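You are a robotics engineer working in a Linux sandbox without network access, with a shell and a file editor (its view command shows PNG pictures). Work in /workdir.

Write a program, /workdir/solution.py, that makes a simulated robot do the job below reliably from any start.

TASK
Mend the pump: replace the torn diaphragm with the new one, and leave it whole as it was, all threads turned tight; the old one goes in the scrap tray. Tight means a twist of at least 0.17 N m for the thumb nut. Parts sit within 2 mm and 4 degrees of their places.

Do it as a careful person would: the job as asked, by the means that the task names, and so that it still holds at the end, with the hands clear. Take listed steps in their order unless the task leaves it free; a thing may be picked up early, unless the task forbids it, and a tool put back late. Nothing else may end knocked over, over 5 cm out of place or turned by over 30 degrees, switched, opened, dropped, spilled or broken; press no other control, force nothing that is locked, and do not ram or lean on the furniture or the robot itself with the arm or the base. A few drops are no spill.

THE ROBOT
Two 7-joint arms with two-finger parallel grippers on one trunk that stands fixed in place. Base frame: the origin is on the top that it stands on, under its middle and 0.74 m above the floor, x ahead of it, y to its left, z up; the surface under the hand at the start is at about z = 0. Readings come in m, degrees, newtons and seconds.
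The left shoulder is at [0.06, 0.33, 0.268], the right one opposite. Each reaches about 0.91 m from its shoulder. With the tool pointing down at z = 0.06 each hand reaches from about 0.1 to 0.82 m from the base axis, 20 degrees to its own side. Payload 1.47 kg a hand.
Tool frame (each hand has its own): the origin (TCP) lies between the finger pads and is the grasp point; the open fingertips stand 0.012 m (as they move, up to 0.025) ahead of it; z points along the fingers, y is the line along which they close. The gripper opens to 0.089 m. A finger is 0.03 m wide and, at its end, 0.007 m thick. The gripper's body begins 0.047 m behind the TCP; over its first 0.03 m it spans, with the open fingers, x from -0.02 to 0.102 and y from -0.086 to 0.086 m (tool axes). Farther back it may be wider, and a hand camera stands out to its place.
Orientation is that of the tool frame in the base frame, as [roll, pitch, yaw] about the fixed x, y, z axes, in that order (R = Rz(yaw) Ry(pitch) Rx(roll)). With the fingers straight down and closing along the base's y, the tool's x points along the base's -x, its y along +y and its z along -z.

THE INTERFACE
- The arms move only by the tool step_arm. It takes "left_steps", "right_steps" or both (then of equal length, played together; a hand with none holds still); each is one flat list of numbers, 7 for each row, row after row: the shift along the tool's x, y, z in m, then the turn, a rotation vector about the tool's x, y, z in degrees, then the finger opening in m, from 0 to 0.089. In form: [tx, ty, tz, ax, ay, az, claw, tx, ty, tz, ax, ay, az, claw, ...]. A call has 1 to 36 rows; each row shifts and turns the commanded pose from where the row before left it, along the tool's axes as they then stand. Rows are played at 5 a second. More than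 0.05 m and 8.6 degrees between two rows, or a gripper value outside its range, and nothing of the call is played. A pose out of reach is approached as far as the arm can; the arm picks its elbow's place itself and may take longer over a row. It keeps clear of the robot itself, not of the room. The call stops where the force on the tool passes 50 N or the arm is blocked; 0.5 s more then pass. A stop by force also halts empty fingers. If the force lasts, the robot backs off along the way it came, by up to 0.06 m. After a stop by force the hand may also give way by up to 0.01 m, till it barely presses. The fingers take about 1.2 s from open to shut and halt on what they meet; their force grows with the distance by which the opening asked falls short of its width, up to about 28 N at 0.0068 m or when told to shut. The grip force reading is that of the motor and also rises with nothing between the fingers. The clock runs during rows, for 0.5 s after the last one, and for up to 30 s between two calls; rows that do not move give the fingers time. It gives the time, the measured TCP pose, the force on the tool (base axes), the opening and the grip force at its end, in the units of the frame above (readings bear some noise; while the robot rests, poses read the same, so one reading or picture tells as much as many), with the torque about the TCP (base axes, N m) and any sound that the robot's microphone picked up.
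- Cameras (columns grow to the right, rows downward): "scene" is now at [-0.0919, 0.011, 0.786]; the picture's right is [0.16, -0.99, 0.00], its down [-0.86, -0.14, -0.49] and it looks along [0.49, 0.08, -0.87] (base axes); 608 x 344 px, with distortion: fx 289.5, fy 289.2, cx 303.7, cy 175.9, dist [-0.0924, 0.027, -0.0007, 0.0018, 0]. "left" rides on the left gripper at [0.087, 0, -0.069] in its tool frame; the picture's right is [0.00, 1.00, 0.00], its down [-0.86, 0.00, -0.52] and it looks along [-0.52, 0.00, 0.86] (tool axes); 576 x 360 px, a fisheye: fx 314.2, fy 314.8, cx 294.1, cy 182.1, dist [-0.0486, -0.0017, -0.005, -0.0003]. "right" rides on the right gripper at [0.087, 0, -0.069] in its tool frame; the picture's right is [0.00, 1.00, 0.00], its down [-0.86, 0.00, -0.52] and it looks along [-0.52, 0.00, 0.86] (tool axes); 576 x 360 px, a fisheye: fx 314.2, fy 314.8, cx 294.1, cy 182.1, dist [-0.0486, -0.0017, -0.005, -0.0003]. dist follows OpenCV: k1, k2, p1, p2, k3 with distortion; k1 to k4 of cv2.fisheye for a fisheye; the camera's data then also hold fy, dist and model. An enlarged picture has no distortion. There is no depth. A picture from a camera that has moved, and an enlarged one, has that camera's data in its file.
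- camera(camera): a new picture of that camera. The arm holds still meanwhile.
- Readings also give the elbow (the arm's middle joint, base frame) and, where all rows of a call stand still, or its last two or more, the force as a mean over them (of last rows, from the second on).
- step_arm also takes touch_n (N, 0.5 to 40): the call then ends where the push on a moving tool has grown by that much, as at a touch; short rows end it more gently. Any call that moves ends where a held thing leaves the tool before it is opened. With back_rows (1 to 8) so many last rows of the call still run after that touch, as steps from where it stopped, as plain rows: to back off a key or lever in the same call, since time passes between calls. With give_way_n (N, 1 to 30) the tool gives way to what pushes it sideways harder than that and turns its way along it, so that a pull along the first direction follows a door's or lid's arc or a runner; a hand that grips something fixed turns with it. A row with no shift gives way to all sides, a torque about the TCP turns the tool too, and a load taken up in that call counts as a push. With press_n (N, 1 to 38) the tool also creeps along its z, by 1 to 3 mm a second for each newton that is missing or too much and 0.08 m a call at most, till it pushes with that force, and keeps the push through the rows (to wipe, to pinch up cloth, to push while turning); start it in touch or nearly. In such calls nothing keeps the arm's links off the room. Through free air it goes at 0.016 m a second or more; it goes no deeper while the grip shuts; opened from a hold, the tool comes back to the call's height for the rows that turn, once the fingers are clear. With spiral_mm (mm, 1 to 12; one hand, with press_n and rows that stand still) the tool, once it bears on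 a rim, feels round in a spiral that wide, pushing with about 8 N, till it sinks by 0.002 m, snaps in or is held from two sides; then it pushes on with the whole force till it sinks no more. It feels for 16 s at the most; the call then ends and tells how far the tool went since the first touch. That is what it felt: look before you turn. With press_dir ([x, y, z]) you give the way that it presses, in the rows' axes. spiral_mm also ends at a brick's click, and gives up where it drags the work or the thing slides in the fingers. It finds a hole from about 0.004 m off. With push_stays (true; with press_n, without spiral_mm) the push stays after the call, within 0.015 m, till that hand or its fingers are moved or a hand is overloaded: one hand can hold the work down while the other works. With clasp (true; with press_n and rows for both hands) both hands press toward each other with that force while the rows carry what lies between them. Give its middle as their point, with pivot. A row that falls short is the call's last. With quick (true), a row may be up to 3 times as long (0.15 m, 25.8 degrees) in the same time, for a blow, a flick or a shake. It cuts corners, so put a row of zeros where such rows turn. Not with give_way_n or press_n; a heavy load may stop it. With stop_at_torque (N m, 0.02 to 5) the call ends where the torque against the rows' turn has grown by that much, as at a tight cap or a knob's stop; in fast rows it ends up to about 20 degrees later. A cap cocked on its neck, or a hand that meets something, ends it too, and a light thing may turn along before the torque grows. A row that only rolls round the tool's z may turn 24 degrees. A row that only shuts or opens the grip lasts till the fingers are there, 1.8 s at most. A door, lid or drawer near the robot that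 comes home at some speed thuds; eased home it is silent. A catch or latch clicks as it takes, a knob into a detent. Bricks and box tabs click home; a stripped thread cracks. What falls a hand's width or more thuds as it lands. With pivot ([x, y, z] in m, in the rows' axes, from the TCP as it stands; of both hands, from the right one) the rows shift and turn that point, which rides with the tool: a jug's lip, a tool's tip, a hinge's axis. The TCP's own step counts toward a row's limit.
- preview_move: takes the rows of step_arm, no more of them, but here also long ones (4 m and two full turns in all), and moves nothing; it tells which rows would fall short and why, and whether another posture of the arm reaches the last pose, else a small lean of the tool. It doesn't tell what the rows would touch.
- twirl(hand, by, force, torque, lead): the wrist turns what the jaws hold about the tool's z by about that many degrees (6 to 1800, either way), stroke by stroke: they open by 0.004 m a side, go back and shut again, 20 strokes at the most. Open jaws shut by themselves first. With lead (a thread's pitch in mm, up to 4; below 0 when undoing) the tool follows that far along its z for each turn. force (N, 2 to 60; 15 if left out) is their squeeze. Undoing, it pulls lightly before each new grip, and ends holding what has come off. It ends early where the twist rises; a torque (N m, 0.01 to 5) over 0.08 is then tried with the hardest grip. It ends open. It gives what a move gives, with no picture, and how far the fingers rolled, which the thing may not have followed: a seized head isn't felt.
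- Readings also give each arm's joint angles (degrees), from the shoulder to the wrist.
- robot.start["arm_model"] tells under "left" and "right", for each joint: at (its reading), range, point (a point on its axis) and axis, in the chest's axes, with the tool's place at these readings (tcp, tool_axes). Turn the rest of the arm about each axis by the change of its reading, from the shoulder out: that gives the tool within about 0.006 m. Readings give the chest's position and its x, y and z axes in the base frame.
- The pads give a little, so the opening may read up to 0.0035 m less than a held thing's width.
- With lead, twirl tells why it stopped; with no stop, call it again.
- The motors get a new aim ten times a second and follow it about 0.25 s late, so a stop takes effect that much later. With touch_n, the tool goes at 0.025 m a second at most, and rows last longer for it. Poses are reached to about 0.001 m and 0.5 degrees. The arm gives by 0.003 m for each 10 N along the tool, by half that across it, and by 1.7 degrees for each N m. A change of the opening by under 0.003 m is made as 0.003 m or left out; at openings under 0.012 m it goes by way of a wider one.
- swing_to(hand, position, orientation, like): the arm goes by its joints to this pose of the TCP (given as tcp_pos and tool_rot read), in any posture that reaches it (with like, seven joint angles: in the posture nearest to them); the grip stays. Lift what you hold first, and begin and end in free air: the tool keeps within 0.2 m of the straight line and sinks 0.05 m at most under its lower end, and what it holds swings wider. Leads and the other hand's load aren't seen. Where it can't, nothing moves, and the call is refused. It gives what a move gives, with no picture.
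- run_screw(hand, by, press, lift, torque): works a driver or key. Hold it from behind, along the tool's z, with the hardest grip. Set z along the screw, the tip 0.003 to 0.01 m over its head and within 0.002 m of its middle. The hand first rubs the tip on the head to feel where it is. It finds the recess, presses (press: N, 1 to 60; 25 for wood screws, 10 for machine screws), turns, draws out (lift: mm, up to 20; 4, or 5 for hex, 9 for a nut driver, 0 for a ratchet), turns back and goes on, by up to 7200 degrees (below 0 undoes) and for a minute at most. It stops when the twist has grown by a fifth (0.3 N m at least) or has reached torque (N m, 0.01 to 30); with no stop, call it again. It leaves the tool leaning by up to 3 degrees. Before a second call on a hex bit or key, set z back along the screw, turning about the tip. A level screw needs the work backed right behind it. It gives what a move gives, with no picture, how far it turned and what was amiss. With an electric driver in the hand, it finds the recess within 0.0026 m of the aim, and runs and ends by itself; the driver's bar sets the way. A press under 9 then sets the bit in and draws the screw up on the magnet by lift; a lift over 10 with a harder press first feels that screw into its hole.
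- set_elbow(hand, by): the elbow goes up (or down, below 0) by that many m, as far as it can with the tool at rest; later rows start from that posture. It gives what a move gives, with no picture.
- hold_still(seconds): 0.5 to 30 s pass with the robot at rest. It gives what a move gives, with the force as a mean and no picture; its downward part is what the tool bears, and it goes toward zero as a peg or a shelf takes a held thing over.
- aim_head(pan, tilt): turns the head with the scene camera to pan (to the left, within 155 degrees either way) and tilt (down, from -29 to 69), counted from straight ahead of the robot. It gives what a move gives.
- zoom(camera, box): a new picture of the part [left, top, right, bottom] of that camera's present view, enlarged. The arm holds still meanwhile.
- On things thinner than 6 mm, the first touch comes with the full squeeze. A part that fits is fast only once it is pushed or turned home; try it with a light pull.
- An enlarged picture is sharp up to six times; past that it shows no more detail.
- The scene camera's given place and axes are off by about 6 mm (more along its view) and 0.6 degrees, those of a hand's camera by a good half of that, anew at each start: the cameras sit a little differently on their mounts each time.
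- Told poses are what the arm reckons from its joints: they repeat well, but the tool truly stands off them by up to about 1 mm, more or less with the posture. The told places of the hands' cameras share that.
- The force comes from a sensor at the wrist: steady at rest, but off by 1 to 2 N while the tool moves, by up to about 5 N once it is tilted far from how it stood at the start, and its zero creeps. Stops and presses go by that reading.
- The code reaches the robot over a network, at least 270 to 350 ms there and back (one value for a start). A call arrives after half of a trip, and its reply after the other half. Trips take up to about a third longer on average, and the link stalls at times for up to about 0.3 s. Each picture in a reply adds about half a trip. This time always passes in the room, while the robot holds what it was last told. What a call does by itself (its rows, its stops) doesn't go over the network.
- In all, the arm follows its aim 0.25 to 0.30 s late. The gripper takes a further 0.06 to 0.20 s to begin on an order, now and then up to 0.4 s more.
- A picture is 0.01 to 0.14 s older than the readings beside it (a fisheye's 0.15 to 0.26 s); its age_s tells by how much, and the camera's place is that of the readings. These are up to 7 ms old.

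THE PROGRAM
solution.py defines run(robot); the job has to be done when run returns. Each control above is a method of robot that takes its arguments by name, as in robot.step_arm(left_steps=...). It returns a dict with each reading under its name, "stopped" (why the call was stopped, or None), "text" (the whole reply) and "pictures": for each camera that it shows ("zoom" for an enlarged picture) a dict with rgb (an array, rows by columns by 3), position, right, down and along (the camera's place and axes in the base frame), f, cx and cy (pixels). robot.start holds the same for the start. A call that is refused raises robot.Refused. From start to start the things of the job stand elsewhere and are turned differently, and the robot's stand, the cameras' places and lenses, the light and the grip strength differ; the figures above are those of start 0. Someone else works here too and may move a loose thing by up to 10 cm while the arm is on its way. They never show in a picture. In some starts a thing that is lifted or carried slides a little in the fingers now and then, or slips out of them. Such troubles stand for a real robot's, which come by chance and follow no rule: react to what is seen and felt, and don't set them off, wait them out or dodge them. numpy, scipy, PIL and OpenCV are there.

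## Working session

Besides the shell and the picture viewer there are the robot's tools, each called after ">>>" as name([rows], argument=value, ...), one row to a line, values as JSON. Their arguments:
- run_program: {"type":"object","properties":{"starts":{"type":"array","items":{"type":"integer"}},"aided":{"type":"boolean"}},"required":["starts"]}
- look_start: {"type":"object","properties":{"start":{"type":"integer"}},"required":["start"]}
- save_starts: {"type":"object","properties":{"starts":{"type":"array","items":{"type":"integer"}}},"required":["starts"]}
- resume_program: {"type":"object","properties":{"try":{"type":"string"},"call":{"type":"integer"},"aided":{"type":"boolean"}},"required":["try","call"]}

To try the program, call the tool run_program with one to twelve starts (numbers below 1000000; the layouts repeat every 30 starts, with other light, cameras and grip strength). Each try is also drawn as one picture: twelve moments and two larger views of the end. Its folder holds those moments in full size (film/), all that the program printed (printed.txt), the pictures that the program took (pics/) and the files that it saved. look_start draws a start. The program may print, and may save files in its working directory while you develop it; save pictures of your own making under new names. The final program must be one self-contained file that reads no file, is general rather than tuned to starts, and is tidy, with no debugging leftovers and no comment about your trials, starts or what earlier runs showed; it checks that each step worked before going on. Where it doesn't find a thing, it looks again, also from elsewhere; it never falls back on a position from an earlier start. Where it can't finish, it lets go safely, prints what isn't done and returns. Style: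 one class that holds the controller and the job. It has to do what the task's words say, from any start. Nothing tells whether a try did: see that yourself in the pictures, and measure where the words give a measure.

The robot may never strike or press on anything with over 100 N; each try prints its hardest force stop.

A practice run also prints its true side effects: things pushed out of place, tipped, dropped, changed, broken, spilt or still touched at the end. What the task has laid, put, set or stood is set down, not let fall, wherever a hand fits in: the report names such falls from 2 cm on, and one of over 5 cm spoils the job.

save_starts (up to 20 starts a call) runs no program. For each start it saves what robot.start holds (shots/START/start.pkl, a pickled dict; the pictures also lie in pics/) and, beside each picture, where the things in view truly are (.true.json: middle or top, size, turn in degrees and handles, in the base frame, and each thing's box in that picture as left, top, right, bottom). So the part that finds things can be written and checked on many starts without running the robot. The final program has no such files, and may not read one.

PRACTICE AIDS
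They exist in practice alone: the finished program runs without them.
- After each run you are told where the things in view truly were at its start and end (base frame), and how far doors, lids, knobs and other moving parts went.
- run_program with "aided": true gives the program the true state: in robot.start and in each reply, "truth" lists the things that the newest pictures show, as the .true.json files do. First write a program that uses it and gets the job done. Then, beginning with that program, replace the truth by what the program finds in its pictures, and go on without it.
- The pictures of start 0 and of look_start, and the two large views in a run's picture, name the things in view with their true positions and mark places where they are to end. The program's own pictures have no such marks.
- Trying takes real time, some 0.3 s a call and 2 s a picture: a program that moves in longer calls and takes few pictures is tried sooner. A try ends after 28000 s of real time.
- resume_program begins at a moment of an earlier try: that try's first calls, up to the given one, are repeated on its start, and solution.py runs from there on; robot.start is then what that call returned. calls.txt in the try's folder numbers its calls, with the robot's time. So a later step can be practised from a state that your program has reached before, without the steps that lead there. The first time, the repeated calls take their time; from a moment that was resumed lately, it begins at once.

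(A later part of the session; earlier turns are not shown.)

```bash
cd /workdir && sed -n 760,1060p main.py
```

```text
        if self.move(grip, 4 * MM, touch_n=5):
            self.lift(0.03)
            return False
        return True

    def take_from_pump(self, thing):
        pose = upright(self.seat_of(thing)[:3, 3], yaw_of(thing.pose))
        grip = pointing_down(pose[:3, 3] + (0, 0, thing.grip_z), self.seat_heading())
        self.opening[self.hand] = thing.opening
        if not (self.travel(raised(grip, thing.height + 0.005)) and self.reach_down(grip) and self.grasp(thing)):
            return False
        self.take_hold(thing, pose)
        return not self.lift(TRAVEL_Z - grip[2, 3], 0.008, touch_n=10)

    def take_from_bench(self, thing):
        self.opening[self.hand] = thing.opening
        grip = next(filter(self.reaches, self.roomy_grips(thing, thing.pose)[:6]), None)
        if grip is None:
            self.use("left" if self.hand == "right" else "right")
            return False
        rise = max(HOVER_TIPS - thing.pose[2, 3], thing.height + 0.012) + self.fingertip(thing.opening) - thing.grip_z
        if not self.travel(raised(grip, rise)):
            return False
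        place = thing.pose[:3, 3]
        if not self.find(self.look(place + (0, 0, thing.height / 2), thing.radius + 0.025), thing, place, 0.02):
            thing.lost = True
            return False
        heading = yaw_of(grip)
        if thing.period:
            heading += wrap(yaw_of(thing.pose) + 90 - heading, 180)
        if norm(thing.pose[:3, 3] - place) > 0.012 or abs(heading - yaw_of(grip)) > 15:
            return False
        if not (self.reach_down(pointing_down(thing.pose[:3, 3] + (0, 0, thing.grip_z), heading)) and self.grasp(thing)):
            return False
        self.take_hold(thing, thing.pose)
        return True

    def take(self, thing, *other_stops):
        """Gets a thing into the hand, from wherever it is now."""
        for _ in range(2 * TRIES):
            if thing.lost:
                self.search(thing)
                thing.lost = False
            self.use_hand_for(thing, self.pump, *other_stops)
            if not self.on_seat(thing):
                taken = self.take_from_bench(thing)
            elif thing.threaded:
                taken = self.unscrew(thing)
            else:
                taken = self.take_from_pump(thing)
            if taken and self.still_held():
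                return
            self.still_held()
            self.let_go(thing)
        raise RuntimeError(f"could not take the {thing.name}")

    def carry_over(self, pose, height):
        """Brings the held thing to a height over a pose and checks it. Returns whether it is there."""
        for _ in range(3):
            arrived = self.travel(raised(pose, height) @ inv(self.in_hand))
            if not self.still_held():
                return False
            if arrived:
                if not self.check_hold():
                    return False
                self.move(raised(pose, height) @ inv(self.in_hand))
                return self.still_held()
        return False

    def height_over(self, pose):
        return (self.tool() @ self.in_hand)[2, 3] - pose[2, 3]

    def lower_onto(self, pose, stages=()):
        """Lowers the held thing till it touches. Returns how far over the pose that was.

        Each stage is a height over the pose and the pace down to it; the last bit is slow.
        """
        for height, pace in (*stages, (4 * MM, 4 * MM), (-5 * MM, MM)):
            drop = self.height_over(pose) - height
            if drop > 0 and self.lift(-drop, pace, touch_n=4):
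                break
        return self.height_over(pose)

    def set_down(self, pose, stages=()):
        """Lowers the held thing onto a pose and lets go there. Returns whether it stands there."""
        start = self.tool()
        height = self.lower_onto(pose, stages)
        if not self.still_held():
            return False
        if abs(height + 1 * MM) > 2.5 * MM:
            self.lift(start[2, 3] - self.tool()[2, 3], 0.008)
            return False
        thing = self.held
        self.let_go(thing)
        thing.pose = pose
        return True

    def seen_at(self, thing, tolerance):
        """Backs off from a thing just put down and looks whether it stands where it was put."""
        pose = thing.pose
        self.lift(max(0.04, TRAVEL_Z - self.tool()[2, 3]))
        view = self.look(pose[:3, 3] + (0, 0, thing.height / 2), thing.radius + 0.02)
        seen, agreement = self.home_in(view, thing, pose, 4 * MM)
        there = agreement > 0.2 and norm(seen[:3, 3] - pose[:3, 3]) < tolerance
        thing.lost = not there
        return there

    def put_on_bench(self, thing):
        pose = self.free_place(thing)
        if not self.carry_over(pose, HOVER_TIPS):
            return False
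        if self.set_down(pose):
            return True
        self.clutter[norm(BENCH - pose[:2, 3], axis=2) < 0.02] = 0.05
        return False

    def put_in_tray(self, thing):
        middle = self.tray.pose[:3, 3] + (0, 0, 4 * MM)
        pose = self.standing(middle, yaw_of(self.roomy_grips(thing, upright(middle))[0]))
        if not self.carry_over(pose, HOVER_TIPS):
            return False
        if not self.find(self.look(middle, 0.09), self.tray, middle, 0.03):
            self.search(self.tray)
            return False
        if norm(self.tray.pose[:2, 3] - middle[:2]) > 0.01:
            return False
        return self.set_down(pose) and self.seen_at(thing, 5 * MM)

    def put_in_pump(self, thing):
        pose = self.seat_of(thing)
        if not thing.period:
            pose = self.standing(pose[:3, 3], self.seat_heading())
        tips = STUD_TOP - pose[2, 3]
        if not self.carry_over(pose, tips + 0.014):
            return False
        stages = [(tips + 3 * MM, 4 * MM), (tips - 6 * MM, 1.2 * MM)] if thing.period else []
        return self.set_down(pose, stages) and self.seen_at(thing, 1.5 * MM)

    def bring(self, thing, put, *other_stops):
        for _ in range(TRIES):
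            if self.held is None:
                self.take(thing, *other_stops)
            if put(thing):
                return
        raise RuntimeError(f"could not put the {thing.name} in its place")

    # ------------------------------------------------------------------ the thumb nuts

    def straddle(self, nut, height, wind):
        """Puts the open jaws round a nut at a height over its seat, with the wrist wound ready."""
        position = self.seat_of(nut)[:3, 3] + (0, 0, height + nut.grip_z)
        self.opening[self.hand] = nut.opening
        if norm(self.tool()[:3, 3] - position) > 0.01:
            if not self.travel(pointing_down((*position[:2], TRAVEL_Z), yaw_of(self.tool()))):
                return False
        self.roll(self.wind() - wind)
        return self.reach_down(pointing_down(position, yaw_of(self.tool())))

    def holds_fast(self):
        """Whether the gripped nut resists a light pull; a free one is left a little higher."""
        before = self.tool()
        if not self.lift(4 * MM, MM, touch_n=4):
            return False
        self.move(before)
        return True

    def swing_back(self, nut, wind):
        self.jaws(nut.width + 0.009)
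        self.roll(self.wind() - wind)

    def unscrew(self, nut):
        """Turns a nut off its stud. Returns whether it is in the hand."""
        if not self.straddle(nut, nut.pose[2, 3] - self.seat_of(nut)[2, 3], -STROKE / 2):
            return False
        for _ in range(2 * THREAD_TURNS):
            if not self.grasp(nut):
                return False
            self.roll(-STROKE, -THREAD_PITCH * STROKE / 360)
            nut.pose = upright((*self.seat_of(nut)[:2, 3], self.tool()[2, 3] - nut.grip_z))
            risen = nut.pose[2, 3] - self.seat_of(nut)[2, 3]
            if risen > (THREAD_TURNS - 0.5) * THREAD_PITCH and not self.holds_fast():
                self.take_hold(nut, upright((*nut.pose[:2, 3], self.tool()[2, 3] - nut.grip_z)))
                return not self.lift(TRAVEL_Z - self.tool()[2, 3], 0.008, touch_n=10)
            self.swing_back(nut, -STROKE / 2)
        return False

    def start_thread(self, nut):
        """Sets the held nut on its stud and turns it till the thread has it."""
        seat = self.seat_of(nut)
        tip = STUD_TOP - seat[2, 3]
        if not self.travel(pointing_down((*seat[:2, 3], TRAVEL_Z), yaw_of(self.tool()))):
            return self.still_held() and False
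        self.roll(self.wind() - STROKE / 2)
        pose = self.standing(seat[:3, 3], yaw_of(self.tool()))
        if not self.carry_over(pose, tip + 0.022):
            return False
        self.lower_onto(raised(pose, THREAD_TURNS * THREAD_PITCH + 3 * MM), [(7 * MM, 4 * MM)])
        if not self.still_held():
            return False
        step = self.in_hand @ frame(turn=(0, 0, -8)) @ inv(self.in_hand)
        self.play([step] * 36, press_n=4)
        height = self.height_over(seat)
        if not self.still_held():
            return False
        if height > tip - 2 * MM or not self.holds_fast():
            self.lift(TRAVEL_Z - self.tool()[2, 3], 0.008)
            return False
        self.let_go(nut)
        nut.pose = raised(seat, height)
        return True

    def twist(self):
        """The size of the torque about the tool's axis."""
        return float(self.read("wrist_torque") @ self.tool()[:3, 2])

    def run_down(self, nut):
        """Turns a started nut down until it bears on the head."""
        seat = self.seat_of(nut)
        if not self.straddle(nut, nut.pose[2, 3] - seat[2, 3], STROKE / 2):
            raise RuntimeError(f"could not reach the {nut.name}")
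        for _ in range(2 * THREAD_TURNS):
            if not self.grasp(nut):
                break
            left = self.tool()[2, 3] - nut.grip_z - seat[2, 3]
            advance = np.clip(left + MM, 0, THREAD_PITCH * STROKE / 360)
            if self.roll(STROKE, advance, stop_at_torque=0.14) and self.tighten(nut):
                nut.pose = seat
                return
            self.swing_back(nut, STROKE / 2)
        raise RuntimeError(f"the {nut.name} did not come tight")

    def tighten(self, nut):
        """Grips a nut afresh and turns it slowly to the twist. Returns whether it bore that."""
        self.swing_back(nut, 0)
        if not self.grasp(nut):
            return False
        self.call("hold_still", seconds=0.5)
        zero, twist = self.twist(), 0.0
        for _ in range(8):
            self.play([frame(turn=(0, 0, 2))] * 5, stop_at_torque=max(TWIST_AIMED - twist, 0.1))
            twist = zero - self.twist()
            if twist > TWIST_AIMED:
                break
        self.jaws(nut.opening)
        if twist > TWIST_NEEDED + 0.03:
            print(f"The {nut.name} bears a twist of {twist:.2f} N m.")
        return twist > TWIST_NEEDED + 0.03

    def screw_on(self, nut):
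        self.bring(nut, self.start_thread)
        self.run_down(nut)

    def check_tight(self, nut):
        if not (self.straddle(nut, 0, 0) and self.tighten(nut)):
            self.run_down(nut)

    # ------------------------------------------------------------------ the job

    def give_up(self):
        """Puts down what is in the hand, if it can, and gets the hands clear."""
        try:
            if self.still_held():
                self.put_on_bench(self.held)
        except (RuntimeError, self.robot.Refused) as trouble:
            print("Could not put the part down:", trouble)
        if self.still_held():
            self.lift(-self.tool()[2, 3], 4 * MM, touch_n=4)
        self.held = None
        self.jaws(min(float(self.read("finger_gap")) + 0.016, 0.089))

    def run(self):
        steps = [("find the parts", self.get_bearings, ())]
        steps += [(f"take off the {part.name}", self.bring, (part, self.put_on_bench))
                  for part in (*self.nuts, self.head, self.plate)]
        steps += [("lay the torn diaphragm in the tray", self.bring, (self.old, self.put_in_tray, self.tray))]
        steps += [(f"fit the {part.name}", self.bring, (part, self.put_in_pump))
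                  for part in (self.new, self.plate, self.head)]
        steps += [(f"screw on the {nut.name}", self.screw_on, (nut,)) for nut in self.nuts]
        steps += [(f"check the {self.nuts[0].name}", self.check_tight, (self.nuts[0],))]
        for number, (_, action, arguments) in enumerate(steps):
            try:
                action(*arguments)
            except (RuntimeError, self.robot.Refused) as trouble:
                print(f"Stopped: {trouble}. Not done:", "; ".join(step[0] for step in steps[number:]))
                self.give_up()
                break
        else:
            print("The pump is mended.")
        self.rest()


def run(robot):
    PumpMender(robot).run()
```

```bash
cd /workdir && cat dev/trace.py && cat build.sh pr.sh off.py o3.py
```

```text
def _trace():
    import pickle, sys, time
    np.set_printoptions(precision=4, suppress=True, linewidth=250)
    C = PumpMender
    LOG = []
    N = [0]
    def short(T): return '(%.1f %.1f %.1f y%.1f t%.1f)' % (*(T[:3, 3] * 1e3), yaw_of(T), np.degrees(np.arccos(min(1, abs(T[2, 2])))))
    def chain():
        f = sys._getframe(2); names = []
        while f and len(names) < 9:
            if f.f_code.co_name not in ('play', 'call', 'f', 'g', 'run', '<module>', '_real_run'): names.append(f.f_code.co_name)
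            if f.f_code.co_name == 'run': break
            f = f.f_back
        return '<'.join(names[:3])
    class Spy:
        def __init__(s, robot): s._r = robot; s.start = robot.start; s.Refused = robot.Refused; s.truth = None; s.pic = None
        def __getattr__(s, name):
            def f(**k):
                N[0] += 1
                r = getattr(s._r, name)(**k)
                if name == 'zoom': s.truth = r.get('truth'); s.pic = r['pictures']['zoom']['rgb']
                if name == 'preview_move' and 'short' in r['text']: print('   preview:', r['text'][:200].replace('\n', ' '))
                return r
            return f
    init = C.__init__
    def __init__(self, robot): init(self, Spy(robot))
    C.__init__ = __init__
    call = C.call
    def f(self, control, **k):
        st = call(self, control, **k); r = self.state; h = self.hand
        if control != 'hold_still':
            more = [l for l in r['text'].split('\n') if not l.startswith(('left_', 'right_', 'chest', 'head', 'clock', 'stopped'))]
            print('%3d %6.1f %s %s %s F%s Tz%.2f g%.1f/%.0f w%.0f %s %s %s' % (N[0], r['clock'], h[0], chain(), short(self.tool()), r[h + '_wrist_force'], r[h + '_wrist_torque'][2], r[h + '_finger_gap'] * 1e3, r[h + '_grasp_force'], self.wind(), {a: b for a, b in k.items() if 'steps' not in a} or '', ('STOP ' + st[:150]) if st else '', ' | '.join(more)[:250]))
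        return st
    C.call = f
    look = C.look
    def g(self, *a, **k):
        v = look(self, *a, **k); v.n = N[0]
        tr = [t for t in self.robot.truth or [] if 'centre' in t and any(w in t['name'] for w in ('thumb', 'diaph', 'valve', 'pump head', 'scrap'))]
        LOG.append(dict(n=N[0], who=chain(), args=a, png=cv2.imencode('.png', self.robot.pic)[1], truth=tr, colour=dict(self.bench_colour), hand=self.hand,
                        view={x: getattr(v, x) for x in ('camera', 'pose', 'tool', 'gap', 'f', 'centre')},
                        poses={t.name: t.pose for t in self.things + [self.whole_pump]}, held=self.held and self.held.name, in_hand=self.in_hand))
        print('%3d look %s' % (N[0], chain()), ' '.join('%s(%d %d %d y%d t%d)' % (t['name'][:9].replace(' ', '_'), *np.rint(np.array(t['centre']) * 1e3), t['yaw'], t['tilt']) for t in tr if norm(np.array(t['centre'][:2]) - a[0][:2]) < a[1] + 0.01 and t['name'] != 'valve'))
        return v
    C.look = g
    def wrap_(name, show):
        real = getattr(C, name)
        def f(self, *a, **k):
            t0 = time.process_time(); r = real(self, *a, **k); print('      %s %s [%.1fs]' % (name, show(self, r, *a), time.process_time() - t0)); return r
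        setattr(C, name, f)
    wrap_('settle', lambda s, r, v, t, p, *_: '%s %s -> %s a=%.2f' % (t.name, short(p), short(r[0]), r[1]))
    wrap_('candidates', lambda s, r, v, t, *_: t.name + ' ' + ' '.join('%s l=%.2f a=%.2f' % (short(p), l, a) for p, l, a in r))
    wrap_('take_hold', lambda s, r, *_: 'in_hand ' + short(s.in_hand))
    wrap_('check_hold', lambda s, r, *_: '%s in_hand %s a=%.2f' % (r, short(s.in_hand), s.agreement))
    wrap_('survey', lambda s, r: 'pump ' + short(s.whole_pump.pose) + ' mount %s' % (s.mount[s.hand][:3, 3] * 1e3))
    wrap_('free_place', lambda s, r, *_: short(r))
    wrap_('lower_onto', lambda s, r, *_: '%.1f mm' % (r * 1e3))
    real_run = C.run
    def f(self):
        try: real_run(self)
        finally: pickle.dump(dict(looks=LOG, clutter=self.clutter), open('log.pkl', 'wb'))
    C.run = f


_trace()
#!/bin/sh
cat main.py dev/trace.py > solution.py
#!/bin/sh
# pr.sh run [from] [to]
sed -e 's/ *| *\(left\|right\) joints allow.*//' -e 's/ *\(left\|right\) joints allow.*//' -e 's/STOP stopped in row \([0-9]*\) ([a-z]* hand): \(.\{0,45\}\).*/STOP \1 \2/' -e 's/move<//' -e "s/{'touch_n': \([0-9]*\)}/T\1/" runs/$1/printed.txt | awk -v a=${2:-0} -v b=${3:-99999} '{ if ($1 ~ /^[0-9]+$/) n=$1+0; if (n>=a && n<=b) print }' | cut -c1-${W:-190}
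"""offline helpers"""
import pickle,json,glob,time,numpy as np,cv2
from main import *
np.set_printoptions(precision=4,suppress=True,linewidth=220)
class Fake:
    class Refused(Exception): pass
    def __init__(s,n): s.start=pickle.load(open(f'shots/{n%30}/start.pkl','rb'))
def mender(n=0): return PumpMender(Fake(n))
def mkview(m,pic,cam,pose=None,tool=None,gap=0.088):
    v=Record(camera=cam,pose=pose if pose is not None else m.told_pose(pic),tool=tool if tool is not None else np.eye(4),gap=gap,rgb=pic['rgb'].astype(np.float32),f=pic['f'],centre=np.array([pic['cx'],pic['cy']]))
    m.prepare(v); return v
def overlay(m,v,things,sc=1,mask=True):
    im=v.rgb[...,::-1].astype(np.uint8).copy()
    if sc!=1: im=cv2.resize(im,None,fx=sc,fy=sc,interpolation=cv2.INTER_CUBIC)
    if mask:
        c,_=cv2.findContours(cv2.resize(v.hidden,im.shape[1::-1]).astype(np.uint8),cv2.RETR_LIST,cv2.CHAIN_APPROX_SIMPLE); cv2.drawContours(im,c,-1,(255,0,255),1)
    for k,(t,pose) in enumerate(things):
        seen=inv(v.pose)@pose; e,n=m.visible_edges(v,t,seen)
        if len(e)==0: continue
        for x,y in ((m.project(v,apply(seen,e))+.5)*sc-.5).round().astype(int): cv2.rectangle(im,(x,y),(x+(sc>1),y+(sc>1)),[(0,255,0),(255,255,0),(0,0,255)][k%3],-1)
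    return im
def sheet(ims,cols,path,sc=1):
    H=max(i.shape[0] for i in ims);W=max(i.shape[1] for i in ims); out=np.zeros((H*((len(ims)-1)//cols+1),W*cols,3),np.uint8)
    for k,i in enumerate(ims): out[k//cols*H:k//cols*H+i.shape[0],k%cols*W:k%cols*W+i.shape[1]]=i
    if sc!=1: out=cv2.resize(out,None,fx=sc,fy=sc,interpolation=cv2.INTER_AREA)
    cv2.imwrite(path,out)
def load(run,n0=None):
    D=pickle.load(open(f'runs/{run}/log.pkl','rb')); return D['looks'] if n0 is None else [e for e in D['looks'] if e['n']==n0][0]
def restore(m,e):
    m.bench_colour=dict(e['colour']); m.hand=e['hand']
    for t in m.things+[m.whole_pump]: t.pose=e['poses'].get(t.name)
    m.held=next((t for t in m.things if t.name==e['held']),None); m.in_hand=e['in_hand']
    v=Record(rgb=cv2.imdecode(e['png'],1).astype(np.float32),**e['view']); m.prepare(v); return v
def label(im,t): cv2.putText(im,t,(4,16),0,0.55,(0,255,255),2); return im
from off import *
import sys
m=mender(); ims=[]
for a in sys.argv[1:]:
    run,ns=a.split(':')
    for n in ns.split(','):
        e=load(run,int(n)); v=restore(m,e)
        L=[(m.held,v.tool@m.in_hand)] if m.held else []
        L+=[(t,t.pose) for t in m.things if t.pose is not None and t is not m.held and norm(t.pose[:2,3]-e['args'][0][:2])<0.02 and abs(t.pose[2,3]+t.height/2-e['args'][0][2])<0.012]
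        ims.append(label(overlay(m,v,L),f'{run[4:]} {n} {e["who"][:22]}'))
sheet(ims,min(4,len(ims)),'pics/a.png',0.8 if len(ims)>3 else 1)
```

```bash
cd /workdir && ls runs | tail -5 && W=210 ./pr.sh 014_start1 60 | grep -v swing_back | head -150
```

```text
012_start0
013_start25
014_start1
014_start2
014_start6
 60  112.1 r jaws<grasp<unscrew (297.8 -59.4 120.3 y-100.0 t0.1) F[-2.7, 0.7, 0.1] Tz0.03 g24.0/28 w-144
 61  115.6 r roll<unscrew<take (297.5 -59.2 121.0 y-159.7 t0.2) F[-3.1, 0.0, 1.3] Tz-0.01 g23.2/28 w149
 64  122.4 r jaws<grasp<unscrew (298.2 -59.3 121.3 y-99.3 t0.1) F[-2.6, 0.7, 0.2] Tz0.02 g24.8/28 w-143
 65  125.9 r roll<unscrew<take (297.8 -58.9 122.2 y-159.1 t0.3) F[-2.3, 1.4, 0.0] Tz-0.01 g24.8/28 w150
 68  132.3 r jaws<grasp<unscrew (298.1 -59.3 122.6 y-99.3 t0.3) F[-1.6, 0.7, 0.1] Tz0.01 g24.8/28 w-143
 69  135.8 r roll<unscrew<take (297.6 -58.9 123.4 y-158.7 t0.1) F[-2.3, 1.4, 0.1] Tz0.00 g24.8/28 w150
 70  137.4 r lift<holds_fast (297.6 -58.8 123.3 y-158.7 t0.2) F[-0.8, 0.3, -0.2] Tz0.03 g24.8/27 w150 T4 STOP 4 the force on the tool changed by as much as w
 71  138.5 r holds_fast<unscrew (297.6 -58.9 123.3 y-159.1 t0.1) F[-2.6, 0.7, 0.6] Tz0.05 g24.8/27 w150
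 74  145.2 r jaws<grasp<unscrew (298.2 -59.2 123.6 y-98.9 t0.2) F[-2.8, 0.7, 0.7] Tz0.02 g23.2/28 w-142
 75  148.8 r roll<unscrew<take (297.7 -58.9 124.5 y-158.5 t0.3) F[-3.1, 0.9, 0.8] Tz-0.02 g23.2/28 w150
 76  150.4 r lift<holds_fast (297.7 -59.0 124.5 y-158.4 t0.3) F[-0.8, 0.7, -0.1] Tz0.03 g23.2/28 w150 T4 STOP 4 the force on the tool changed by as much as w
 77  151.5 r holds_fast<unscrew (297.7 -58.9 124.5 y-158.8 t0.3) F[-2.9, 0.0, 1.1] Tz0.03 g23.2/28 w150
 80  158.0 r jaws<grasp<unscrew (297.9 -59.3 124.1 y-99.3 t0.2) F[-2.5, 0.7, 0.3] Tz0.02 g24.8/28 w-143
 81  161.5 r roll<unscrew<take (297.5 -58.9 124.9 y-159.0 t0.3) F[-2.9, 1.0, -0.1] Tz-0.02 g24.8/28 w150
 82  163.1 r lift<holds_fast (297.5 -58.8 124.9 y-158.9 t0.3) F[-0.8, 0.1, -0.2] Tz0.04 g24.8/28 w150 T4 STOP 3 the force on the tool changed by as much as w
 83  164.2 r holds_fast<unscrew (297.5 -58.9 124.9 y-159.4 t0.2) F[-2.8, 0.2, 0.7] Tz0.02 g24.8/28 w149
 86  171.1 r jaws<grasp<unscrew (297.9 -59.1 125.0 y-98.7 t0.2) F[-1.5, 0.4, 0.1] Tz0.01 g24.8/28 w-142
 87  174.6 r roll<unscrew<take (298.2 -58.8 125.8 y-158.5 t0.2) F[-3.1, 1.4, -0.5] Tz0.01 g24.8/27 w150
 88  176.6 r lift<holds_fast (298.6 -59.6 130.0 y-158.8 t0.1) F[0.0, 0.3, -0.5] Tz0.01 g24.8/28 w150 T4
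 90 look take_hold<unscrew<take valve_pla(298 -30 60 y-90 t0) pump_head(298 -30 79 y-90 t0) thumb_nut(299 -59 106 y148 t0)
      settle first thumb nut (297.0 -59.6 101.0 y0.0 t0.0) -> (296.9 -59.8 101.0 y0.0 t0.0) a=0.55 [0.0s]
      take_hold in_hand (1.4 0.2 29.0 y-158.9 t0.1) [0.1s]
 91  180.1 r lift<unscrew (299.2 -59.7 150.4 y-158.8 t0.1) F[0.2, 0.1, -0.3] Tz0.01 g0.0/11 w150 T10 STOP 3 the held thing left the tool; the commanded p
The first thumb nut has left the fingers.
 92  182.0 r jaws<let_go<still_held (299.2 -59.6 150.5 y-158.9 t0.1) F[0.1, 0.2, -0.3] Tz0.01 g40.0/0 w150
 93  183.1 r jaws<let_go<take (299.2 -59.6 150.5 y-158.9 t0.1) F[-0.1, 0.3, 0.0] Tz0.01 g40.0/0 w150
 94  186.0 r lift<travel (299.1 -60.2 349.3 y-158.9 t0.1) F[-0.4, 0.2, 0.0] Tz-0.01 g40.0/0 w149
 95  189.3 r travel<rest (330.8 -420.7 350.8 y109.9 t0.1) F[-0.2, 0.2, 0.0] Tz0.01 g40.0/0 w108
 97 look search<take<bring valve_pla(298 -30 60 y-90 t0) pump_head(298 -30 79 y-90 t0) thumb_nut(298 -1 95 y-90 t0) thumb_nut(298 -59 101 y141 t0) scrap_tra(368 -175 11 y-90 t0)
      settle first thumb nut (288.3 -1.0 103.0 y0.0 t0.0) -> (288.3 -1.2 103.0 y0.0 t0.0) a=0.55 [0.0s]
      settle first thumb nut (344.3 -1.5 4.0 y0.0 t0.0) -> (344.5 -0.6 4.0 y0.0 t0.0) a=0.27 [0.0s]
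      settle first thumb nut (300.3 -59.0 88.0 y0.0 t0.0) -> (300.2 -58.7 88.0 y0.0 t0.0) a=0.69 [0.0s]
      candidates first thumb nut (288.3 -1.2 103.0 y0.0 t0.0) l=0.83 a=0.55 (344.5 -0.6 4.0 y0.0 t0.0) l=0.76 a=0.27 (300.2 -58.7 88.0 y0.0 t0.0) l=0.79 a=0.69 [0.5s]
 98  194.6 r travel<straddle (296.9 -58.4 350.7 y110.1 t0.1) F[-0.1, 0.3, 0.0] Tz0.00 g40.0/0 w66
 99  197.7 r travel<straddle (296.7 -58.3 150.2 y110.1 t0.1) F[0.2, 0.2, -0.1] Tz0.01 g40.0/0 w65
100  200.4 r roll<straddle<unscrew (296.8 -58.1 149.5 y-105.5 t0.4) F[0.1, 0.4, 0.2] Tz0.00 g40.0/0 w-139
101  201.5 r reach_down<straddle (298.0 -58.1 149.6 y-105.3 t0.4) F[0.1, 0.2, 0.0] Tz0.00 g40.0/0 w-140
102  204.2 r reach_down<straddle (298.3 -58.7 117.2 y-105.3 t0.2) F[0.1, 0.3, 0.0] Tz0.01 g40.0/0 w-141 T5
103  206.0 r jaws<grasp<unscrew (297.9 -58.6 117.2 y-105.3 t0.2) F[-1.3, 0.5, 0.3] Tz0.02 g23.2/28 w-141
104  209.6 r roll<unscrew<take (298.3 -58.9 118.4 y-165.5 t0.1) F[0.1, 1.1, 0.0] Tz-0.06 g24.8/28 w148
107  216.2 r jaws<grasp<unscrew (298.0 -58.8 118.8 y-103.6 t0.1) F[-2.1, 0.6, 0.2] Tz-0.01 g23.2/28 w-139
108  219.7 r roll<unscrew<take (298.2 -58.7 119.5 y-163.6 t0.1) F[0.3, 0.1, -0.2] Tz-0.07 g24.5/27 w150
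111  226.5 r jaws<grasp<unscrew (298.1 -58.6 120.0 y-103.0 t0.2) F[-1.8, 0.7, 0.1] Tz-0.02 g23.2/28 w-139
112  230.0 r roll<unscrew<take (298.3 -58.7 121.0 y-163.1 t0.1) F[-0.9, -0.5, 0.1] Tz-0.06 g24.5/28 w150
115  236.5 r jaws<grasp<unscrew (297.8 -58.6 121.6 y-103.4 t0.1) F[-0.2, 0.3, 0.0] Tz-0.02 g23.2/28 w-139
116  240.0 r roll<unscrew<take (298.8 -58.7 121.1 y-163.3 t0.4) F[0.4, -0.4, -0.1] Tz0.00 g24.5/28 w150
119  246.6 r jaws<grasp<unscrew (298.3 -58.6 122.6 y-103.0 t0.1) F[-0.3, 0.7, 0.1] Tz0.01 g23.2/27 w-139
120  250.1 r roll<unscrew<take (298.4 -58.4 123.7 y-162.8 t0.2) F[0.3, 0.1, -0.3] Tz0.01 g23.2/27 w150
121  252.0 r lift<holds_fast (298.3 -58.6 127.5 y-162.9 t0.2) F[0.0, 0.3, -0.5] Tz0.01 g23.2/28 w150 T4
123 look take_hold<unscrew<take valve_pla(298 -30 60 y-90 t0) pump_head(298 -30 79 y-90 t0) thumb_nut(298 -59 106 y86 t0)
      settle first thumb nut (298.0 -58.6 98.5 y0.0 t0.0) -> (298.3 -58.6 98.5 y0.0 t0.0) a=0.69 [0.0s]
      take_hold in_hand (-0.0 -0.0 28.9 y-162.9 t0.2) [0.1s]
124  255.7 r lift<unscrew (298.3 -58.7 150.4 y-163.0 t0.2) F[0.1, 0.0, -0.4] Tz0.00 g23.2/28 w151 T10
      free_place (298.0 78.4 0.0 y-107.1 t0.0) [0.5s]
125  259.9 r travel<carry_over (297.8 78.7 150.2 y90.1 t0.1) F[0.0, 0.3, -0.5] Tz0.00 g23.2/28 w28
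126  261.4 r travel<carry_over (298.2 78.4 69.2 y89.8 t0.5) F[0.1, 0.2, -0.1] Tz0.00 g23.2/28 w24
128 look check_hold<carry_over<put_on_bench thumb_nut(298 79 48 y-22 t1)
      settle first thumb nut (298.4 78.1 40.5 y-107.3 t0.3) -> (298.4 78.1 40.5 y-107.3 t0.3) a=0.66 [0.0s]
      check_hold True in_hand (-0.0 -0.0 28.9 y-162.9 t0.2) a=0.69 [0.1s]
129  264.5 r carry_over<put_on_bench (298.1 79.0 67.8 y90.3 t0.5) F[0.1, 0.3, -0.4] Tz0.00 g23.2/28 w24
130  267.2 r lift<lower_onto (298.3 78.6 33.4 y90.3 t0.5) F[0.5, 0.3, -0.3] Tz0.01 g23.2/28 w22 T4
131  269.8 r lift<lower_onto (298.4 79.0 28.3 y90.3 t0.5) F[0.1, 0.3, 0.3] Tz0.01 g23.2/28 w22 T4 STOP 8 the force on the tool changed by as much as w
      lower_onto -0.6 mm [0.0s]
132  271.3 r jaws<let_go<set_down (298.4 79.0 28.3 y90.3 t0.5) F[-0.2, 0.2, 0.0] Tz0.01 g40.5/0 w22
133  273.6 r lift<travel (298.3 77.9 150.7 y90.3 t0.4) F[0.0, 0.0, 0.1] Tz0.00 g40.5/0 w28
134  274.9 r travel<straddle (297.6 -0.4 149.4 y90.4 t0.4) F[-0.2, 0.3, -0.1] Tz0.00 g40.5/0 w38
135  277.6 r roll<straddle<unscrew (297.7 -0.2 149.3 y-98.3 t0.2) F[-0.1, 0.1, 0.3] Tz0.02 g40.5/0 w-149
136  278.8 r reach_down<straddle (298.1 -0.9 149.3 y-98.3 t0.3) F[0.0, 0.3, 0.1] Tz0.01 g40.5/0 w-149
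137  281.5 r reach_down<straddle (298.0 -0.9 116.8 y-98.3 t0.3) F[0.2, 0.0, 0.1] Tz0.02 g40.5/0 w-151 T5
138  283.2 r jaws<grasp<unscrew (297.9 -0.9 116.9 y-98.3 t0.3) F[0.0, 0.1, 0.3] Tz0.01 g24.8/28 w-151
139  286.8 r roll<unscrew<take (298.0 -0.5 117.5 y-158.1 t0.1) F[0.3, 1.1, 0.0] Tz-0.02 g24.8/28 w149
142  293.1 r jaws<grasp<unscrew (297.8 -0.8 118.2 y-96.9 t0.1) F[0.7, 0.1, 0.0] Tz0.00 g24.8/28 w-150
143  296.6 r roll<unscrew<take (297.9 -0.7 119.0 y-156.9 t0.0) F[0.4, 0.8, -0.8] Tz0.02 g24.8/28 w150
146  303.4 r jaws<grasp<unscrew (297.9 -1.0 119.5 y-96.7 t0.2) F[1.0, 0.5, -0.1] Tz0.01 g23.2/28 w-149
147  306.9 r roll<unscrew<take (297.8 -0.8 120.2 y-156.7 t0.1) F[0.2, 0.8, -1.4] Tz-0.01 g23.2/28 w150
150  313.2 r jaws<grasp<unscrew (298.1 0.2 121.3 y-97.2 t0.2) F[-0.6, 0.4, 0.0] Tz0.00 g24.8/28 w-150
151  316.7 r roll<unscrew<take (298.3 -0.6 122.2 y-157.1 t0.1) F[2.6, 0.0, -0.9] Tz-0.02 g24.8/28 w150
154  323.3 r jaws<grasp<unscrew (298.0 -0.2 122.1 y-97.1 t0.1) F[1.3, 0.0, -0.1] Tz0.00 g24.8/28 w-149
155  326.8 r roll<unscrew<take (298.4 -0.6 123.0 y-156.7 t0.2) F[2.9, 0.1, -2.3] Tz-0.03 g24.8/28 w150
156  328.5 r lift<holds_fast (298.4 -0.6 122.9 y-156.7 t0.2) F[-0.2, -0.9, 0.0] Tz0.00 g24.8/28 w150 T4 STOP 4 the force on the tool changed by as much as w
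157  329.6 r holds_fast<unscrew (298.4 -0.7 122.9 y-156.7 t0.2) F[0.0, -0.2, -0.1] Tz0.02 g24.8/28 w150
160  336.3 r jaws<grasp<unscrew (298.0 -0.4 123.2 y-96.7 t0.1) F[0.1, 0.1, 0.2] Tz0.01 g23.2/28 w-149
161  339.8 r roll<unscrew<take (298.1 -0.7 123.7 y-156.7 t0.0) F[0.7, 0.8, -0.3] Tz-0.01 g23.2/28 w150
162  341.6 r lift<holds_fast (298.1 -0.7 123.7 y-156.8 t0.0) F[-0.1, -0.2, 0.0] Tz0.02 g23.2/28 w150 T4 STOP 4 the force on the tool changed by as much as w
163  342.7 r holds_fast<unscrew (298.1 -0.7 123.7 y-156.8 t0.0) F[0.0, 0.1, 0.0] Tz0.02 g23.2/28 w150
166  349.2 r jaws<grasp<unscrew (297.9 -0.6 123.5 y-96.9 t0.3) F[0.3, 0.3, -0.1] Tz-0.01 g24.8/28 w-149
167  352.7 r roll<unscrew<take (298.3 -0.6 124.5 y-156.8 t0.1) F[0.2, 0.7, -0.4] Tz-0.01 g24.8/28 w150
168  354.5 r lift<holds_fast (298.3 -0.6 124.5 y-156.9 t0.1) F[-0.5, -0.1, -0.2] Tz0.03 g24.8/28 w150 T4 STOP 4 the force on the tool changed by as much as w
169  355.6 r holds_fast<unscrew (298.3 -0.6 124.5 y-156.9 t0.1) F[-0.3, 0.2, -0.3] Tz0.03 g24.8/28 w150
172  362.3 r jaws<grasp<unscrew (298.0 -0.5 124.6 y-97.1 t0.2) F[0.0, 0.2, -0.1] Tz0.00 g24.8/28 w-149
173  365.8 r roll<unscrew<take (298.2 -0.6 126.0 y-157.0 t0.1) F[0.0, 0.3, -0.2] Tz0.00 g24.8/27 w150
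174  367.7 r lift<holds_fast (297.8 -0.7 129.7 y-157.1 t0.1) F[-0.1, 0.4, -0.6] Tz0.01 g24.8/28 w150 T4
176 look take_hold<unscrew<take valve_pla(298 -30 60 y-90 t0) pump_head(298 -30 79 y-90 t0) thumb_nut(298 -1 106 y151 t0)
      settle second thumb nut (295.9 -1.1 100.7 y0.0 t0.0) -> (295.9 -1.3 100.7 y0.0 t0.0) a=0.56 [0.0s]
      take_hold in_hand (1.9 0.2 28.8 y-157.1 t0.1) [0.1s]
177  371.4 r lift<unscrew (298.1 -0.6 150.6 y-157.1 t0.1) F[-0.1, 0.3, -0.6] Tz0.01 g24.8/27 w151 T10
      free_place (214.0 66.4 0.0 y-112.9 t0.0) [0.5s]
178  375.8 r travel<carry_over (213.8 64.8 149.9 y90.2 t0.3) F[-0.1, 0.0, -0.7] Tz0.01 g24.8/28 w24
179  377.4 r travel<carry_over (213.4 63.9 69.2 y89.9 t0.3) F[-0.2, 0.4, -0.6] Tz0.01 g24.8/27 w16
181 look check_hold<carry_over<put_on_bench thumb_nut(214 64 46 y38 t0)
      settle second thumb nut (213.7 66.0 40.6 y-113.0 t0.1) -> (213.6 66.1 40.6 y-113.0 t0.1) a=0.48 [0.0s]
      check_hold True in_hand (1.9 0.2 28.8 y-157.1 t0.1) a=0.56 [0.0s]
182  380.5 r carry_over<put_on_bench (213.5 64.0 69.4 y89.9 t0.2) F[-0.1, 0.1, -0.6] Tz0.01 g24.8/28 w16
183  383.4 r lift<lower_onto (213.5 64.6 31.6 y89.9 t0.2) F[0.0, 0.4, -0.6] Tz0.01 g24.8/28 w10 T4
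184  385.0 r lift<lower_onto (213.7 64.7 30.8 y89.9 t0.2) F[0.1, 0.2, 0.0] Tz0.01 g24.8/28 w10 T4 STOP 4 the force on the tool changed by as much as w
      lower_onto 2.0 mm [0.0s]
185  386.9 r lift<set_down (213.4 64.6 69.4 y89.9 t0.2) F[0.2, 0.3, -0.5] Tz0.01 g24.8/28 w16
      free_place (370.0 78.4 0.0 y-112.9 t0.0) [0.5s]
186  389.3 r lift<travel (213.6 64.8 150.5 y89.9 t0.2) F[0.2, 0.2, -0.6] Tz0.00 g24.8/28 w24
187  391.4 r travel<carry_over (370.2 76.4 148.4 y89.8 t0.2) F[0.0, 0.6, -0.1] Tz0.01 g24.8/28 w31
188  392.9 r travel<carry_over (369.4 76.8 69.9 y90.4 t0.2) F[-0.5, 0.3, -0.1] Tz0.01 g24.8/28 w28
190 look check_hold<carry_over<put_on_bench thumb_nut(369 77 47 y38 t0)
      settle second thumb nut (369.5 78.3 41.3 y-112.6 t0.3) -> (369.5 78.4 41.3 y-112.6 t0.3) a=0.51 [0.0s]
      check_hold True in_hand (1.9 0.2 28.8 y-157.1 t0.1) a=0.56 [0.0s]
191  396.0 r carry_over<put_on_bench (369.3 76.7 68.7 y89.8 t0.3) F[-0.2, 0.4, -0.6] Tz0.01 g24.8/28 w27
192  398.7 r lift<lower_onto (369.4 76.5 32.0 y89.8 t0.4) F[0.2, 0.4, -0.2] Tz0.01 g24.8/29 w25 T4
193  400.7 r lift<lower_onto (369.4 76.6 31.0 y89.8 t0.3) F[0.0, 0.3, 0.1] Tz0.01 g24.8/28 w25 T4 STOP 6 the force on the tool changed by as much as w
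      lower_onto 2.2 mm [0.0s]
194  402.6 r lift<set_down (369.6 76.3 68.4 y89.8 t0.3) F[0.1, 0.3, -0.6] Tz0.00 g24.8/28 w27
      free_place (190.0 -41.6 0.0 y-52.9 t0.0) [0.4s]
195  404.9 r lift<travel (369.3 76.9 150.3 y89.8 t0.3) F[0.1, 0.2, -0.3] Tz0.01 g24.8/28 w31
196  407.4 r travel<carry_over (192.2 -43.7 150.3 y150.0 t0.1) F[-0.2, 0.2, -0.3] Tz0.02 g24.8/28 w98
197  409.0 r travel<carry_over (190.6 -43.1 67.4 y150.0 t0.1) F[-0.1, 0.2, -0.6] Tz0.02 g24.8/28 w94
199 look check_hold<carry_over<put_on_bench thumb_nut(191 -43 45 y98 t0)
      settle second thumb nut (189.2 -41.7 39.1 y-52.9 t0.1) -> (189.1 -41.7 39.1 y-52.9 t0.1) a=0.52 [0.0s]
      check_hold True in_hand (1.9 0.2 28.8 y-157.1 t0.1) a=0.56 [0.0s]
200  412.0 r carry_over<put_on_bench (192.1 -43.3 68.8 y150.0 t0.0) F[0.0, 0.3, -0.4] Tz0.01 g24.8/28 w94
201  414.7 r lift<lower_onto (192.0 -41.9 32.6 y150.0 t0.1) F[-0.1, 0.2, -0.3] Tz0.01 g24.8/28 w89 T4
202  416.4 r lift<lower_onto (192.1 -42.3 30.9 y150.0 t0.0) F[-0.1, 0.5, 0.1] Tz0.00 g24.8/28 w89 T4 STOP 4 the force on the tool changed by as much as w
      lower_onto 2.1 mm [0.0s]
203  418.3 r lift<set_down (192.0 -42.5 68.8 y150.0 t0.1) F[0.1, 0.3, -1.0] Tz0.01 g24.8/28 w94
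      free_place (322.0 150.4 0.0 y-112.9 t0.0) [0.4s]
204  420.7 r lift<travel (192.5 -42.9 150.0 y150.0 t0.1) F[0.1, 0.2, -0.5] Tz0.01 g24.8/28 w97
205  423.2 r travel<carry_over (322.1 149.2 150.3 y89.9 t0.5) F[-0.1, 0.3, -0.7] Tz0.02 g24.8/28 w20
206  424.7 r travel<carry_over (321.4 147.8 67.8 y90.0 t0.0) F[0.3, 0.5, -0.4] Tz0.02 g24.8/28 w16
208 look check_hold<carry_over<put_on_bench thumb_nut(322 148 45 y37 t0)
      settle second thumb nut (321.6 149.7 39.5 y-112.9 t0.1) -> (321.5 149.7 39.5 y-112.9 t0.1) a=0.50 [0.0s]
      check_hold True in_hand (1.9 0.2 28.8 y-157.1 t0.1) a=0.56 [0.0s]
209  427.7 r carry_over<put_on_bench (321.5 147.6 69.3 y90.0 t0.0) F[0.1, 0.3, -0.3] Tz0.01 g24.8/28 w16
210  430.6 r lift<lower_onto (321.5 148.3 32.5 y90.1 t0.0) F[0.5, 0.2, -0.4] Tz0.01 g24.8/28 w15 T4
211  432.7 r lift<lower_onto (321.9 148.7 30.8 y90.0 t0.0) F[0.0, 0.4, 0.1] Tz0.01 g24.8/28 w15 T4 STOP 6 the force on the tool changed by as much as w
      lower_onto 2.0 mm [0.0s]
212  434.6 r lift<set_down (321.6 147.7 69.7 y90.0 t0.0) F[0.2, 0.4, -0.6] Tz0.02 g24.8/28 w16
      free_place (442.0 78.4 0.0 y-52.9 t0.0) [0.4s]
213  436.9 r lift<travel (321.5 147.7 149.6 y90.0 t0.0) F[0.1, 0.4, -0.5] Tz0.01 g24.8/28 w20
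214  439.4 r travel<carry_over (443.7 78.3 150.6 y150.0 t0.3) F[0.0, 0.5, -0.3] Tz0.01 g24.8/28 w92
215  441.1 r travel<carry_over (444.6 77.0 68.1 y150.4 t0.1) F[0.0, 0.1, -0.5] Tz0.01 g24.8/28 w88
217 look check_hold<carry_over<put_on_bench thumb_nut(444 77 45 y98 t0)
      settle second thumb nut (442.9 78.2 39.6 y-52.6 t0.2) -> (443.0 78.1 39.6 y-52.6 t0.2) a=0.55 [0.0s]
      check_hold True in_hand (1.9 0.2 28.8 y-157.1 t0.1) a=0.56 [0.0s]
```

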